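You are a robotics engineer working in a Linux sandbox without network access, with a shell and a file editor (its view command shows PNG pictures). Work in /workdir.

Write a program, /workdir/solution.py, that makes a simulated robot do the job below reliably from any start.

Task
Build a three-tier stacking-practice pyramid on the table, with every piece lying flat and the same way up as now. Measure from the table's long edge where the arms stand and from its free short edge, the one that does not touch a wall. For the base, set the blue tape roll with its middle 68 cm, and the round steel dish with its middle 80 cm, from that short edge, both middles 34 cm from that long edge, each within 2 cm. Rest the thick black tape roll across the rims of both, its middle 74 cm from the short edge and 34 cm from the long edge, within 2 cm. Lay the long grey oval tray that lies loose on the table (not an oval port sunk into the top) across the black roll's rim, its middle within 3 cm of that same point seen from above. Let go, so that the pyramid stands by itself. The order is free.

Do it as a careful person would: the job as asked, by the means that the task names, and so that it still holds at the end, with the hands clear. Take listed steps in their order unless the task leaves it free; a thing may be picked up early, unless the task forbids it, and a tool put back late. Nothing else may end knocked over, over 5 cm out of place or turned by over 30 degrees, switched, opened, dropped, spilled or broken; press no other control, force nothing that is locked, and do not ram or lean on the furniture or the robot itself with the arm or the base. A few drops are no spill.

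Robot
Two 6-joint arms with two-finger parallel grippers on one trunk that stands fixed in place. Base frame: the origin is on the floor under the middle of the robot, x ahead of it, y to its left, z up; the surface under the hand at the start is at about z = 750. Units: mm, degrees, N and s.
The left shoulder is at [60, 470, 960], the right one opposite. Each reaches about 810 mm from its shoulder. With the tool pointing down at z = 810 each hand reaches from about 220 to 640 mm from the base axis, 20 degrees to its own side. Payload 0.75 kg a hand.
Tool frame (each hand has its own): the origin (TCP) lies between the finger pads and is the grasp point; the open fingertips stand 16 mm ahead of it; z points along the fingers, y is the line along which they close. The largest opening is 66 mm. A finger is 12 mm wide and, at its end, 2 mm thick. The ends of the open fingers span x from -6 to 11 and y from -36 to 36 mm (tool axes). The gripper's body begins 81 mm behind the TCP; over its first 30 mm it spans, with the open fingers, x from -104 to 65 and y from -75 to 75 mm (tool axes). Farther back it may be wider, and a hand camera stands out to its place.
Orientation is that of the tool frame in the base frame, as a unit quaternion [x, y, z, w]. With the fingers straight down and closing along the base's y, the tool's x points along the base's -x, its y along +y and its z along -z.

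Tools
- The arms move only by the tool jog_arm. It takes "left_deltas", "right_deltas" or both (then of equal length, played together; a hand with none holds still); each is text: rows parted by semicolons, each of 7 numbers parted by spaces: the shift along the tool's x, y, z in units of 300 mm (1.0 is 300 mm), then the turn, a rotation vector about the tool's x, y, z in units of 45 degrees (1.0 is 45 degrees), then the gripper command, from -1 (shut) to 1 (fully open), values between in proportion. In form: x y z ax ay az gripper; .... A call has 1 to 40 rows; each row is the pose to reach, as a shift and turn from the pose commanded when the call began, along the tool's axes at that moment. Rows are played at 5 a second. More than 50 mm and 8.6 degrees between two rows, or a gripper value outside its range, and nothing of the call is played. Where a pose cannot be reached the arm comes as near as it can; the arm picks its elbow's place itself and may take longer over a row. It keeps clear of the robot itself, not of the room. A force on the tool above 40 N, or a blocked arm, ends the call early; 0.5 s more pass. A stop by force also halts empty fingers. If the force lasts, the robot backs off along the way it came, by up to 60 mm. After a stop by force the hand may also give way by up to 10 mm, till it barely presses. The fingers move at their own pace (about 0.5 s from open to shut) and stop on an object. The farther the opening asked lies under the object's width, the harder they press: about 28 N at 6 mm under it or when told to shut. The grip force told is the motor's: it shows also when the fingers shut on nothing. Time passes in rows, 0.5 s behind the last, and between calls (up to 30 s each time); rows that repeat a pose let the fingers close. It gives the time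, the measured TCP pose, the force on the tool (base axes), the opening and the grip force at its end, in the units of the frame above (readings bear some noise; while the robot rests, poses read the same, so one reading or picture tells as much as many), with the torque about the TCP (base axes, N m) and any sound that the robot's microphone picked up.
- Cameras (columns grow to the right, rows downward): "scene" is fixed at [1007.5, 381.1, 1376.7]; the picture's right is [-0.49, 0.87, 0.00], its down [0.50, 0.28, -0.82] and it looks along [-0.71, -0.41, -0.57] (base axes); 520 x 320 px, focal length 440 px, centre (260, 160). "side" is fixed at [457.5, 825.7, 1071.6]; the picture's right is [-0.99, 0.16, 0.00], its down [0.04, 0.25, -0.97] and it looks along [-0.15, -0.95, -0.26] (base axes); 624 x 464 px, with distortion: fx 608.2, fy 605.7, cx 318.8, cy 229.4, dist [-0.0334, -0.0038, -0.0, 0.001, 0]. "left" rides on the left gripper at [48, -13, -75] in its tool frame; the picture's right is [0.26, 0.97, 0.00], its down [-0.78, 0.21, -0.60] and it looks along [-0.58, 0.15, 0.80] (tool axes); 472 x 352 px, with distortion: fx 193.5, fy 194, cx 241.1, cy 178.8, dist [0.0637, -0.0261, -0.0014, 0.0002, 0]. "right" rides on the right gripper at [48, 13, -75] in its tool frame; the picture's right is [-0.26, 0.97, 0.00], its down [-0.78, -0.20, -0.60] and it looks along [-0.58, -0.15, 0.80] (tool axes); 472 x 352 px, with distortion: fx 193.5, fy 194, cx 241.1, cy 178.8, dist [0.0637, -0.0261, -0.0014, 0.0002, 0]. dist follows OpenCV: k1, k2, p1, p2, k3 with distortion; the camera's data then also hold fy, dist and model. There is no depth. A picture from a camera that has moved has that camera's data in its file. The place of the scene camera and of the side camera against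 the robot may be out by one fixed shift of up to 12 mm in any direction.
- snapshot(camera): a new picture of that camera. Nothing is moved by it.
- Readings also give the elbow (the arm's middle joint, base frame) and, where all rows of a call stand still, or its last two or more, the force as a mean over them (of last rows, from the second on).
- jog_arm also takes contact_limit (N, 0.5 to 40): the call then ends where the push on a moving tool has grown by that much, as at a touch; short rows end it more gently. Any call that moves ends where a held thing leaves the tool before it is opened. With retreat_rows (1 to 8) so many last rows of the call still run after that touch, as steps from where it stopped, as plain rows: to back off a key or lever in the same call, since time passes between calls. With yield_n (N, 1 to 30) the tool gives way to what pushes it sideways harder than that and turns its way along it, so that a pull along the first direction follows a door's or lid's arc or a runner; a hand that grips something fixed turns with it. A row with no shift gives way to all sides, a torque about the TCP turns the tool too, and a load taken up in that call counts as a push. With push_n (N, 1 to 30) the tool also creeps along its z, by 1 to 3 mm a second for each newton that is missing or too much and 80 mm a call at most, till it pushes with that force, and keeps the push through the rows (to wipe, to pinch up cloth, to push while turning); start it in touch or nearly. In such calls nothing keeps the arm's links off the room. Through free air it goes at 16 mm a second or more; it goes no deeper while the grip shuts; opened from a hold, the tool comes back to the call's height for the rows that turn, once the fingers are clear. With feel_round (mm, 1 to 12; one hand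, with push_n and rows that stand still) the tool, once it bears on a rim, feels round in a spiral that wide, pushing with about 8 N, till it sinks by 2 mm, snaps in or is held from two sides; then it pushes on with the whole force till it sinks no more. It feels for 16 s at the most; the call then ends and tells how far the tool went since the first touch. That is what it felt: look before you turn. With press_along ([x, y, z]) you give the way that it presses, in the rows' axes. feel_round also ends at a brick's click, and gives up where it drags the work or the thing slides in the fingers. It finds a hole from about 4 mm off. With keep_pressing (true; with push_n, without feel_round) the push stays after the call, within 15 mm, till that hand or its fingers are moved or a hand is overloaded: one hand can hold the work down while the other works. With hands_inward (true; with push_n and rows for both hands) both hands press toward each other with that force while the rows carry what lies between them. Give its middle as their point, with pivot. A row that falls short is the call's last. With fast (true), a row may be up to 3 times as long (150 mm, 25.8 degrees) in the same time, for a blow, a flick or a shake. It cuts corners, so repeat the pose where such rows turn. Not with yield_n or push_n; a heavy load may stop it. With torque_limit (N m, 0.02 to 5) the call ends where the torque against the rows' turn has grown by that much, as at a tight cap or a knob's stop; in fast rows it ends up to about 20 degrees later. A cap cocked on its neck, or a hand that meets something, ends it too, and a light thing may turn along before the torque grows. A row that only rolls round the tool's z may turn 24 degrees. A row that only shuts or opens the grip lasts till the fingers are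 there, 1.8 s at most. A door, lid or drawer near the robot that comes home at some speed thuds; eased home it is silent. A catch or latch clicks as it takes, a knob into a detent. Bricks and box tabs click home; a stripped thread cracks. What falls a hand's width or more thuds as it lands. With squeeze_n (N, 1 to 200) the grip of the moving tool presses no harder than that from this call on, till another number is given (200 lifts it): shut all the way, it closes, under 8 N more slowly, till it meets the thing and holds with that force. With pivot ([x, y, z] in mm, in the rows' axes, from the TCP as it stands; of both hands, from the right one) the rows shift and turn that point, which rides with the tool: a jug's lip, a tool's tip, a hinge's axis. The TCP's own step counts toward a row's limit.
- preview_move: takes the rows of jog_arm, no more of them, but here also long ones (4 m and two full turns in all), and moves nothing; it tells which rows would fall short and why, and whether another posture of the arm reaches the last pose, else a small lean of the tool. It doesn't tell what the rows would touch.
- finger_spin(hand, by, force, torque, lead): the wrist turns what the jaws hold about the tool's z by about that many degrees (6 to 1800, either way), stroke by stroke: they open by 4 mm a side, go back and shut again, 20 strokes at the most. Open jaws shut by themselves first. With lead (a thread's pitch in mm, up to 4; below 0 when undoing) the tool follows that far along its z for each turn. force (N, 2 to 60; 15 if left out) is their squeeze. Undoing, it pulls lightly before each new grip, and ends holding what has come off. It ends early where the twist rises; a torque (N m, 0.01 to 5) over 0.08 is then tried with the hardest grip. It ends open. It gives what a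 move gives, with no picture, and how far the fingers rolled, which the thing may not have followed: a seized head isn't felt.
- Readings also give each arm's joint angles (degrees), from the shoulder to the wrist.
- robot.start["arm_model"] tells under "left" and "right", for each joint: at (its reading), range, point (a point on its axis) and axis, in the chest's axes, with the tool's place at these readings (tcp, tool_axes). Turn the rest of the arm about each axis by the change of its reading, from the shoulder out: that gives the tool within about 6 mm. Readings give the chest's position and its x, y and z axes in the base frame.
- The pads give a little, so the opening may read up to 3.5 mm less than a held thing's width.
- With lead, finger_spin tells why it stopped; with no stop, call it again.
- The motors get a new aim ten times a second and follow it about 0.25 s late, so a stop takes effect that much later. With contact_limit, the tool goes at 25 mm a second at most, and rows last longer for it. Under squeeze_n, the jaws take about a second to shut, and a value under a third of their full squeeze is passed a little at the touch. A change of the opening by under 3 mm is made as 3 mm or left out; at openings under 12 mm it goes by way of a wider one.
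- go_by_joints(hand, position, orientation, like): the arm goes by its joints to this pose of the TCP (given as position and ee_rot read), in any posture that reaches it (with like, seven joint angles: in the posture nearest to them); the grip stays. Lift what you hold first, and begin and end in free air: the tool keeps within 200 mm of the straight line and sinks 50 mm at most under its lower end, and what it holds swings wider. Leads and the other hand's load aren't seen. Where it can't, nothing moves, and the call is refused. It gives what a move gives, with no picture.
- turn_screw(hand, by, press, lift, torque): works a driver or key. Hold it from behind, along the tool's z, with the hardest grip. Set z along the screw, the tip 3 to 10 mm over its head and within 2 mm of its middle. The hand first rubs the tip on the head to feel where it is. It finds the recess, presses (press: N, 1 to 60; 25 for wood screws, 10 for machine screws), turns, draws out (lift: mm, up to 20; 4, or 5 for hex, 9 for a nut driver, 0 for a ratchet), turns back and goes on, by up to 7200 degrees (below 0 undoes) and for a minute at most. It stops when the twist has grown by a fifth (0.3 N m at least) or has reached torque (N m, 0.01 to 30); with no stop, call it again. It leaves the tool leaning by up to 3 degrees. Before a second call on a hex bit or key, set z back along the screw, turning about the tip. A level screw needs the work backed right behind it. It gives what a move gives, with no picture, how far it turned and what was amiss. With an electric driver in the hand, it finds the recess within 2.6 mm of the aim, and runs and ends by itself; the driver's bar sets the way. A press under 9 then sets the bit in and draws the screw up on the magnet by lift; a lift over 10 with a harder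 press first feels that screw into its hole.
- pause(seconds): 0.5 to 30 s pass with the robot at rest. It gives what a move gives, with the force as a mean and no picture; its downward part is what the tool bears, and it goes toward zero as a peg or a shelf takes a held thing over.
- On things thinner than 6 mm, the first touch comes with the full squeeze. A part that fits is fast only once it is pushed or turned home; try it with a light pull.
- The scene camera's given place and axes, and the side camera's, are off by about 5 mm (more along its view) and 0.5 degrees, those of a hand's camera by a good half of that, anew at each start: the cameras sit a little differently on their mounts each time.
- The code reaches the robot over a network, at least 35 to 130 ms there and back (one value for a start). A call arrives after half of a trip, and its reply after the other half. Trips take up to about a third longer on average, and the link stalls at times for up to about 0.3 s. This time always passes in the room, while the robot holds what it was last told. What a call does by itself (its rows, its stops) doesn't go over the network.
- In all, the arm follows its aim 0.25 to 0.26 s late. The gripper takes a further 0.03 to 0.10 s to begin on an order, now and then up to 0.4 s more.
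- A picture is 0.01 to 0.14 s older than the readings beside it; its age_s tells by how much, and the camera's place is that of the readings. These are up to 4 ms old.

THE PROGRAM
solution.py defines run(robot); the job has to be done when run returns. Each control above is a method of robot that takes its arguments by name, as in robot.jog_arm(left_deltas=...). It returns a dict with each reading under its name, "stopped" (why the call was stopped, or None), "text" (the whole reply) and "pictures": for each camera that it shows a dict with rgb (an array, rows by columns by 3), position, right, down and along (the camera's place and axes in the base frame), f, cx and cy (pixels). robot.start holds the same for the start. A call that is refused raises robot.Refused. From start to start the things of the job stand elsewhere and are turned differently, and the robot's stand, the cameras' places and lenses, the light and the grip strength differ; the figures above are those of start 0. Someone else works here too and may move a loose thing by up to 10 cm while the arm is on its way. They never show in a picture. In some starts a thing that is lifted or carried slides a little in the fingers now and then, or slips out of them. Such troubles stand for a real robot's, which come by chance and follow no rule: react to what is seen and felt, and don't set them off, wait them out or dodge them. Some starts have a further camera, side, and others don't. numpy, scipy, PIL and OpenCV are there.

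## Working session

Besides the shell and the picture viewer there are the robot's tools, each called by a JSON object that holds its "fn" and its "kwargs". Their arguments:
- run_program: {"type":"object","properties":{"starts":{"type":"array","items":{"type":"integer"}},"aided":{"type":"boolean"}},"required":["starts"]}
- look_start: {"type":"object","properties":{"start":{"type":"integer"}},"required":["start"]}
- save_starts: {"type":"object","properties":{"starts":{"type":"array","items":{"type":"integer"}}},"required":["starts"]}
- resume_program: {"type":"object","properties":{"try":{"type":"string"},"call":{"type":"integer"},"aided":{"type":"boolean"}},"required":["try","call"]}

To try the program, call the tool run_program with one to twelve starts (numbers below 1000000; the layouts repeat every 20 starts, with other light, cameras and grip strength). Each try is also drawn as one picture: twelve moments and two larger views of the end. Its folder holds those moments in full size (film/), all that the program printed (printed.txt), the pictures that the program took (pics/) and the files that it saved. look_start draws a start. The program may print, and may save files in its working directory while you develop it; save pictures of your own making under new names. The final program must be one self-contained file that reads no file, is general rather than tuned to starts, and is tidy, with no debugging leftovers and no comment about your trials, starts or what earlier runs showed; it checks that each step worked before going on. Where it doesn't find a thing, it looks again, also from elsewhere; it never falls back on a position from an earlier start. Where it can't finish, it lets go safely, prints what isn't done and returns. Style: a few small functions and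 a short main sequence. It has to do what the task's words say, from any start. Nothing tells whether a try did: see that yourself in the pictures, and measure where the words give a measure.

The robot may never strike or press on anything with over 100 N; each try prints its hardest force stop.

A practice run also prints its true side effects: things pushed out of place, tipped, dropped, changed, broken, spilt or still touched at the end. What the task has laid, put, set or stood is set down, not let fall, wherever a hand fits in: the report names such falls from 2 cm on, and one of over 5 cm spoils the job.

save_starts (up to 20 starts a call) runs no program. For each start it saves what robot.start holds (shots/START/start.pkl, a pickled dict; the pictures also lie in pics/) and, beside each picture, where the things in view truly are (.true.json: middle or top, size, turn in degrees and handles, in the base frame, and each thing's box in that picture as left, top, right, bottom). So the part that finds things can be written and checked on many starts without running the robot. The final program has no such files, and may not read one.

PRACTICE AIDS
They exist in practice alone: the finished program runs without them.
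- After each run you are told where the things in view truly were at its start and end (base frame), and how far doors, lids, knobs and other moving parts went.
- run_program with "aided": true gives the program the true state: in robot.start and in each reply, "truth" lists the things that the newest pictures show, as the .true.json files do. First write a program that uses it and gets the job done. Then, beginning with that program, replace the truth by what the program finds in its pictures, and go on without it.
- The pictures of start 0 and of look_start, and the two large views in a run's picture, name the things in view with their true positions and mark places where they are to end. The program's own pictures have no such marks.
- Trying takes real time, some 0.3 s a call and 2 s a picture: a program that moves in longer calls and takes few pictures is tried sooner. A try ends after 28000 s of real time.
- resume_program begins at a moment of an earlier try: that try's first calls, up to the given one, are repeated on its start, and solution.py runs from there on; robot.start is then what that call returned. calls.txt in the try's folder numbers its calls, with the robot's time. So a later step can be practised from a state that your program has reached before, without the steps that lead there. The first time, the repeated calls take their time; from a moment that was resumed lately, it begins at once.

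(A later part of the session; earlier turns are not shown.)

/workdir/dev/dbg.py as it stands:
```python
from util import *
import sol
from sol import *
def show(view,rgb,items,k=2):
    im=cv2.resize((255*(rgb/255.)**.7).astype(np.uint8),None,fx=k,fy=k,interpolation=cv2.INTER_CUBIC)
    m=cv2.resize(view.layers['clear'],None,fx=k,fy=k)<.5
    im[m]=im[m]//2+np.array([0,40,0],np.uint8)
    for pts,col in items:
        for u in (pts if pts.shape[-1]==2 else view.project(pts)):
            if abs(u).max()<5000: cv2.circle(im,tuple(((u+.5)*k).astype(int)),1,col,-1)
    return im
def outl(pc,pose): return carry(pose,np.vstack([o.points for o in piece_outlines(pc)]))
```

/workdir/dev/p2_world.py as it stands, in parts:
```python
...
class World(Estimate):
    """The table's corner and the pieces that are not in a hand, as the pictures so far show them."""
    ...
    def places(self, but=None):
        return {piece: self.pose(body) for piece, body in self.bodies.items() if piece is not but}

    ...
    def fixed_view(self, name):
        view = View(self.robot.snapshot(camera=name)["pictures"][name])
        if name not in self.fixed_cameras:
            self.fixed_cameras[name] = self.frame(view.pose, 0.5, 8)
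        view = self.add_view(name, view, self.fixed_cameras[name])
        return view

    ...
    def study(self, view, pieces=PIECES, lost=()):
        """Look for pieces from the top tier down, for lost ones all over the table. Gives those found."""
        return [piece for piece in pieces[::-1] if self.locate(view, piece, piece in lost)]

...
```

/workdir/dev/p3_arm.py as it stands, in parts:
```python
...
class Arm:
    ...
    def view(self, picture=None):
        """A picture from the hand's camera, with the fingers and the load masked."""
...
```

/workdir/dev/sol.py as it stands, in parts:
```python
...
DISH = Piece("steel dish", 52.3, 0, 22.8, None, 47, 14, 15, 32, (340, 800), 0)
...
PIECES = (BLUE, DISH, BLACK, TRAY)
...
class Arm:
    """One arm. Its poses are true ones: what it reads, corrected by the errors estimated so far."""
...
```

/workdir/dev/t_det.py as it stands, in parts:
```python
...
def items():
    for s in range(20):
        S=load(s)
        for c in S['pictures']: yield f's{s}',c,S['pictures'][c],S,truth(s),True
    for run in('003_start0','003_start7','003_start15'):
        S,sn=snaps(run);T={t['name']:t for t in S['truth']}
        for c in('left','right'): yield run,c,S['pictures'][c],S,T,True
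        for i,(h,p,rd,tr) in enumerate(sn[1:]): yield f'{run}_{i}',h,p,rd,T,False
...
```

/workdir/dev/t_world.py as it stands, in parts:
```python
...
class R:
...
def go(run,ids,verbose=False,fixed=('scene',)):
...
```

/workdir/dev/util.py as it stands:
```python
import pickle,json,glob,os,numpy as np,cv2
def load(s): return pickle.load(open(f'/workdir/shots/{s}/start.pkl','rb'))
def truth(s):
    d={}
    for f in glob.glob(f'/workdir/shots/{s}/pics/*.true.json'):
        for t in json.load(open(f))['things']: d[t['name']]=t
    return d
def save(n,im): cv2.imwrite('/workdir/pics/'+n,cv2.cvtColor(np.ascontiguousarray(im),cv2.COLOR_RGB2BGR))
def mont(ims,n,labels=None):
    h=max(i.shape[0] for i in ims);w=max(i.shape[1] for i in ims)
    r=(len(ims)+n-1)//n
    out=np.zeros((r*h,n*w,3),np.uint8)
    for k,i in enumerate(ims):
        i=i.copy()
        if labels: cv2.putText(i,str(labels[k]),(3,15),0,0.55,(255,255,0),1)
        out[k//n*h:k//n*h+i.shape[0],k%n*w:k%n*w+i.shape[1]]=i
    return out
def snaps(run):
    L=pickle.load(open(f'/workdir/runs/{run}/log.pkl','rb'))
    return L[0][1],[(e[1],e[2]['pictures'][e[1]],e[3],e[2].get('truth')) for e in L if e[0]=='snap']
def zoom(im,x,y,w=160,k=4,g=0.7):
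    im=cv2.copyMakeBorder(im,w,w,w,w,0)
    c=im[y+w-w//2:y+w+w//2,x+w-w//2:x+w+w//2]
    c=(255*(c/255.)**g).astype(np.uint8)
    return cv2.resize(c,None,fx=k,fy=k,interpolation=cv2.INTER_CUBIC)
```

View /workdir/pics/a.png

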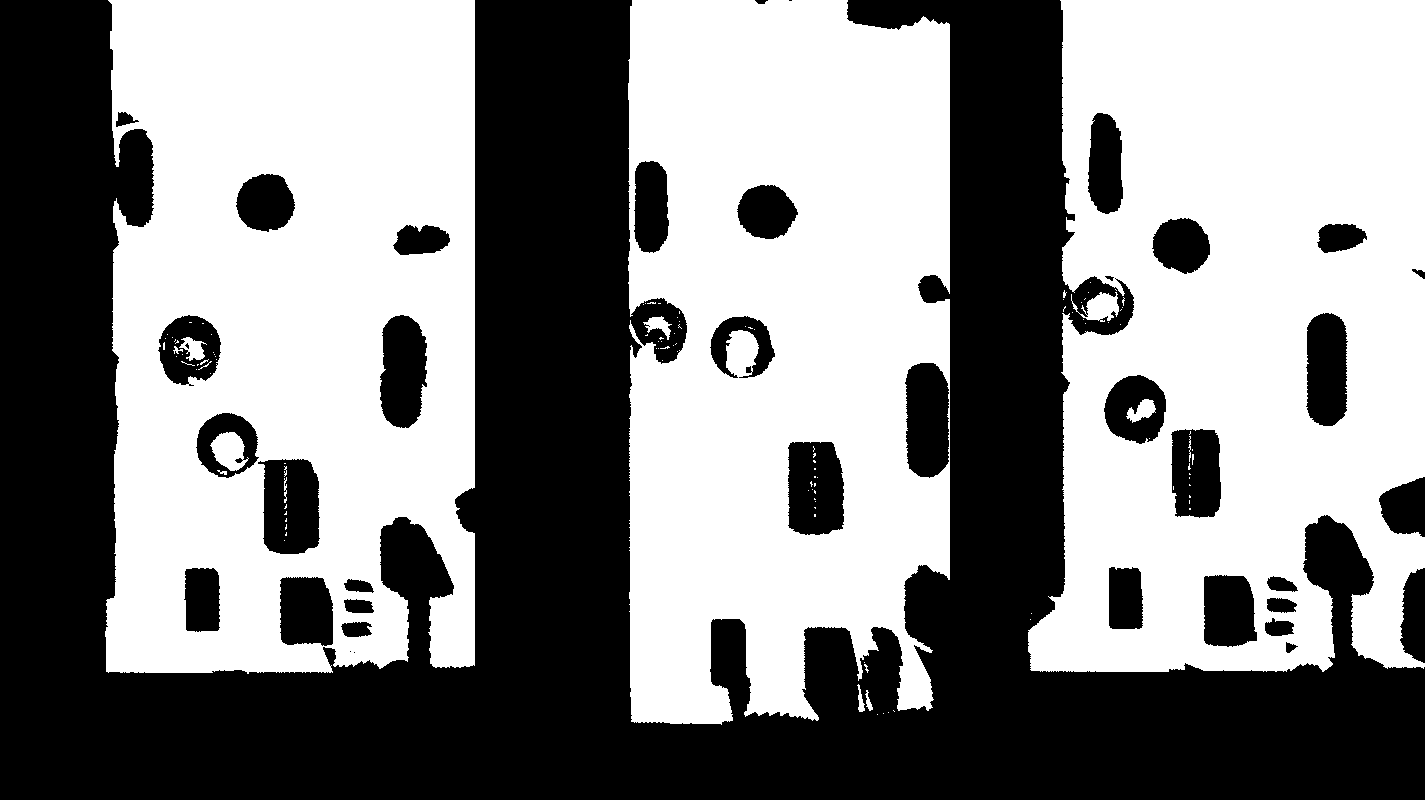

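```bash
cd /workdir/dev && cat > d5.py <<'E'
from dbg import *
from t_world import *
S,sn=snaps('003_start15');sn=sn[1:]
w=go('003_start15',list(range(12))+[16,18]);A=Arm.__new__(Arm)
import t_world
r=R();r.start=S;w=World(r);A=Arm(w,'left');w.study(w.fixed_view('scene'),lost=PIECES);w.study(A.view(S['pictures']['left']))
for i in range(13):
    h,p,rd,_=sn[i];A.reading=rd;v=A.view(p);old=w.places();w.study(v)
print(w.places()[DISH],old[DISH])
save('a.png',show(v,p['rgb'],[(outl(k,P),(255,0,0)) for k,P in w.places().items()]+[(outl(DISH,old[DISH]),(0,255,255))],2))
E
python d5.py
```

```text
corner guess [109. 736.]
003_start15 [ 1.9  3.8 -0.6  1.5 -0.8  4.5 -1.7  1.5] [ 3.5 -8.1] -0.754166172170506
[[   1.     0.     0.   403.1]
 [  -0.     1.     0.  -117.1]
 [  -0.    -0.     1.   750.2]
 [   0.     0.     0.     1. ]] [[   1.     0.     0.   403. ]
 [  -0.     1.     0.  -117.2]
 [  -0.    -0.     1.   750.2]
 [   0.     0.     0.     1. ]]
```

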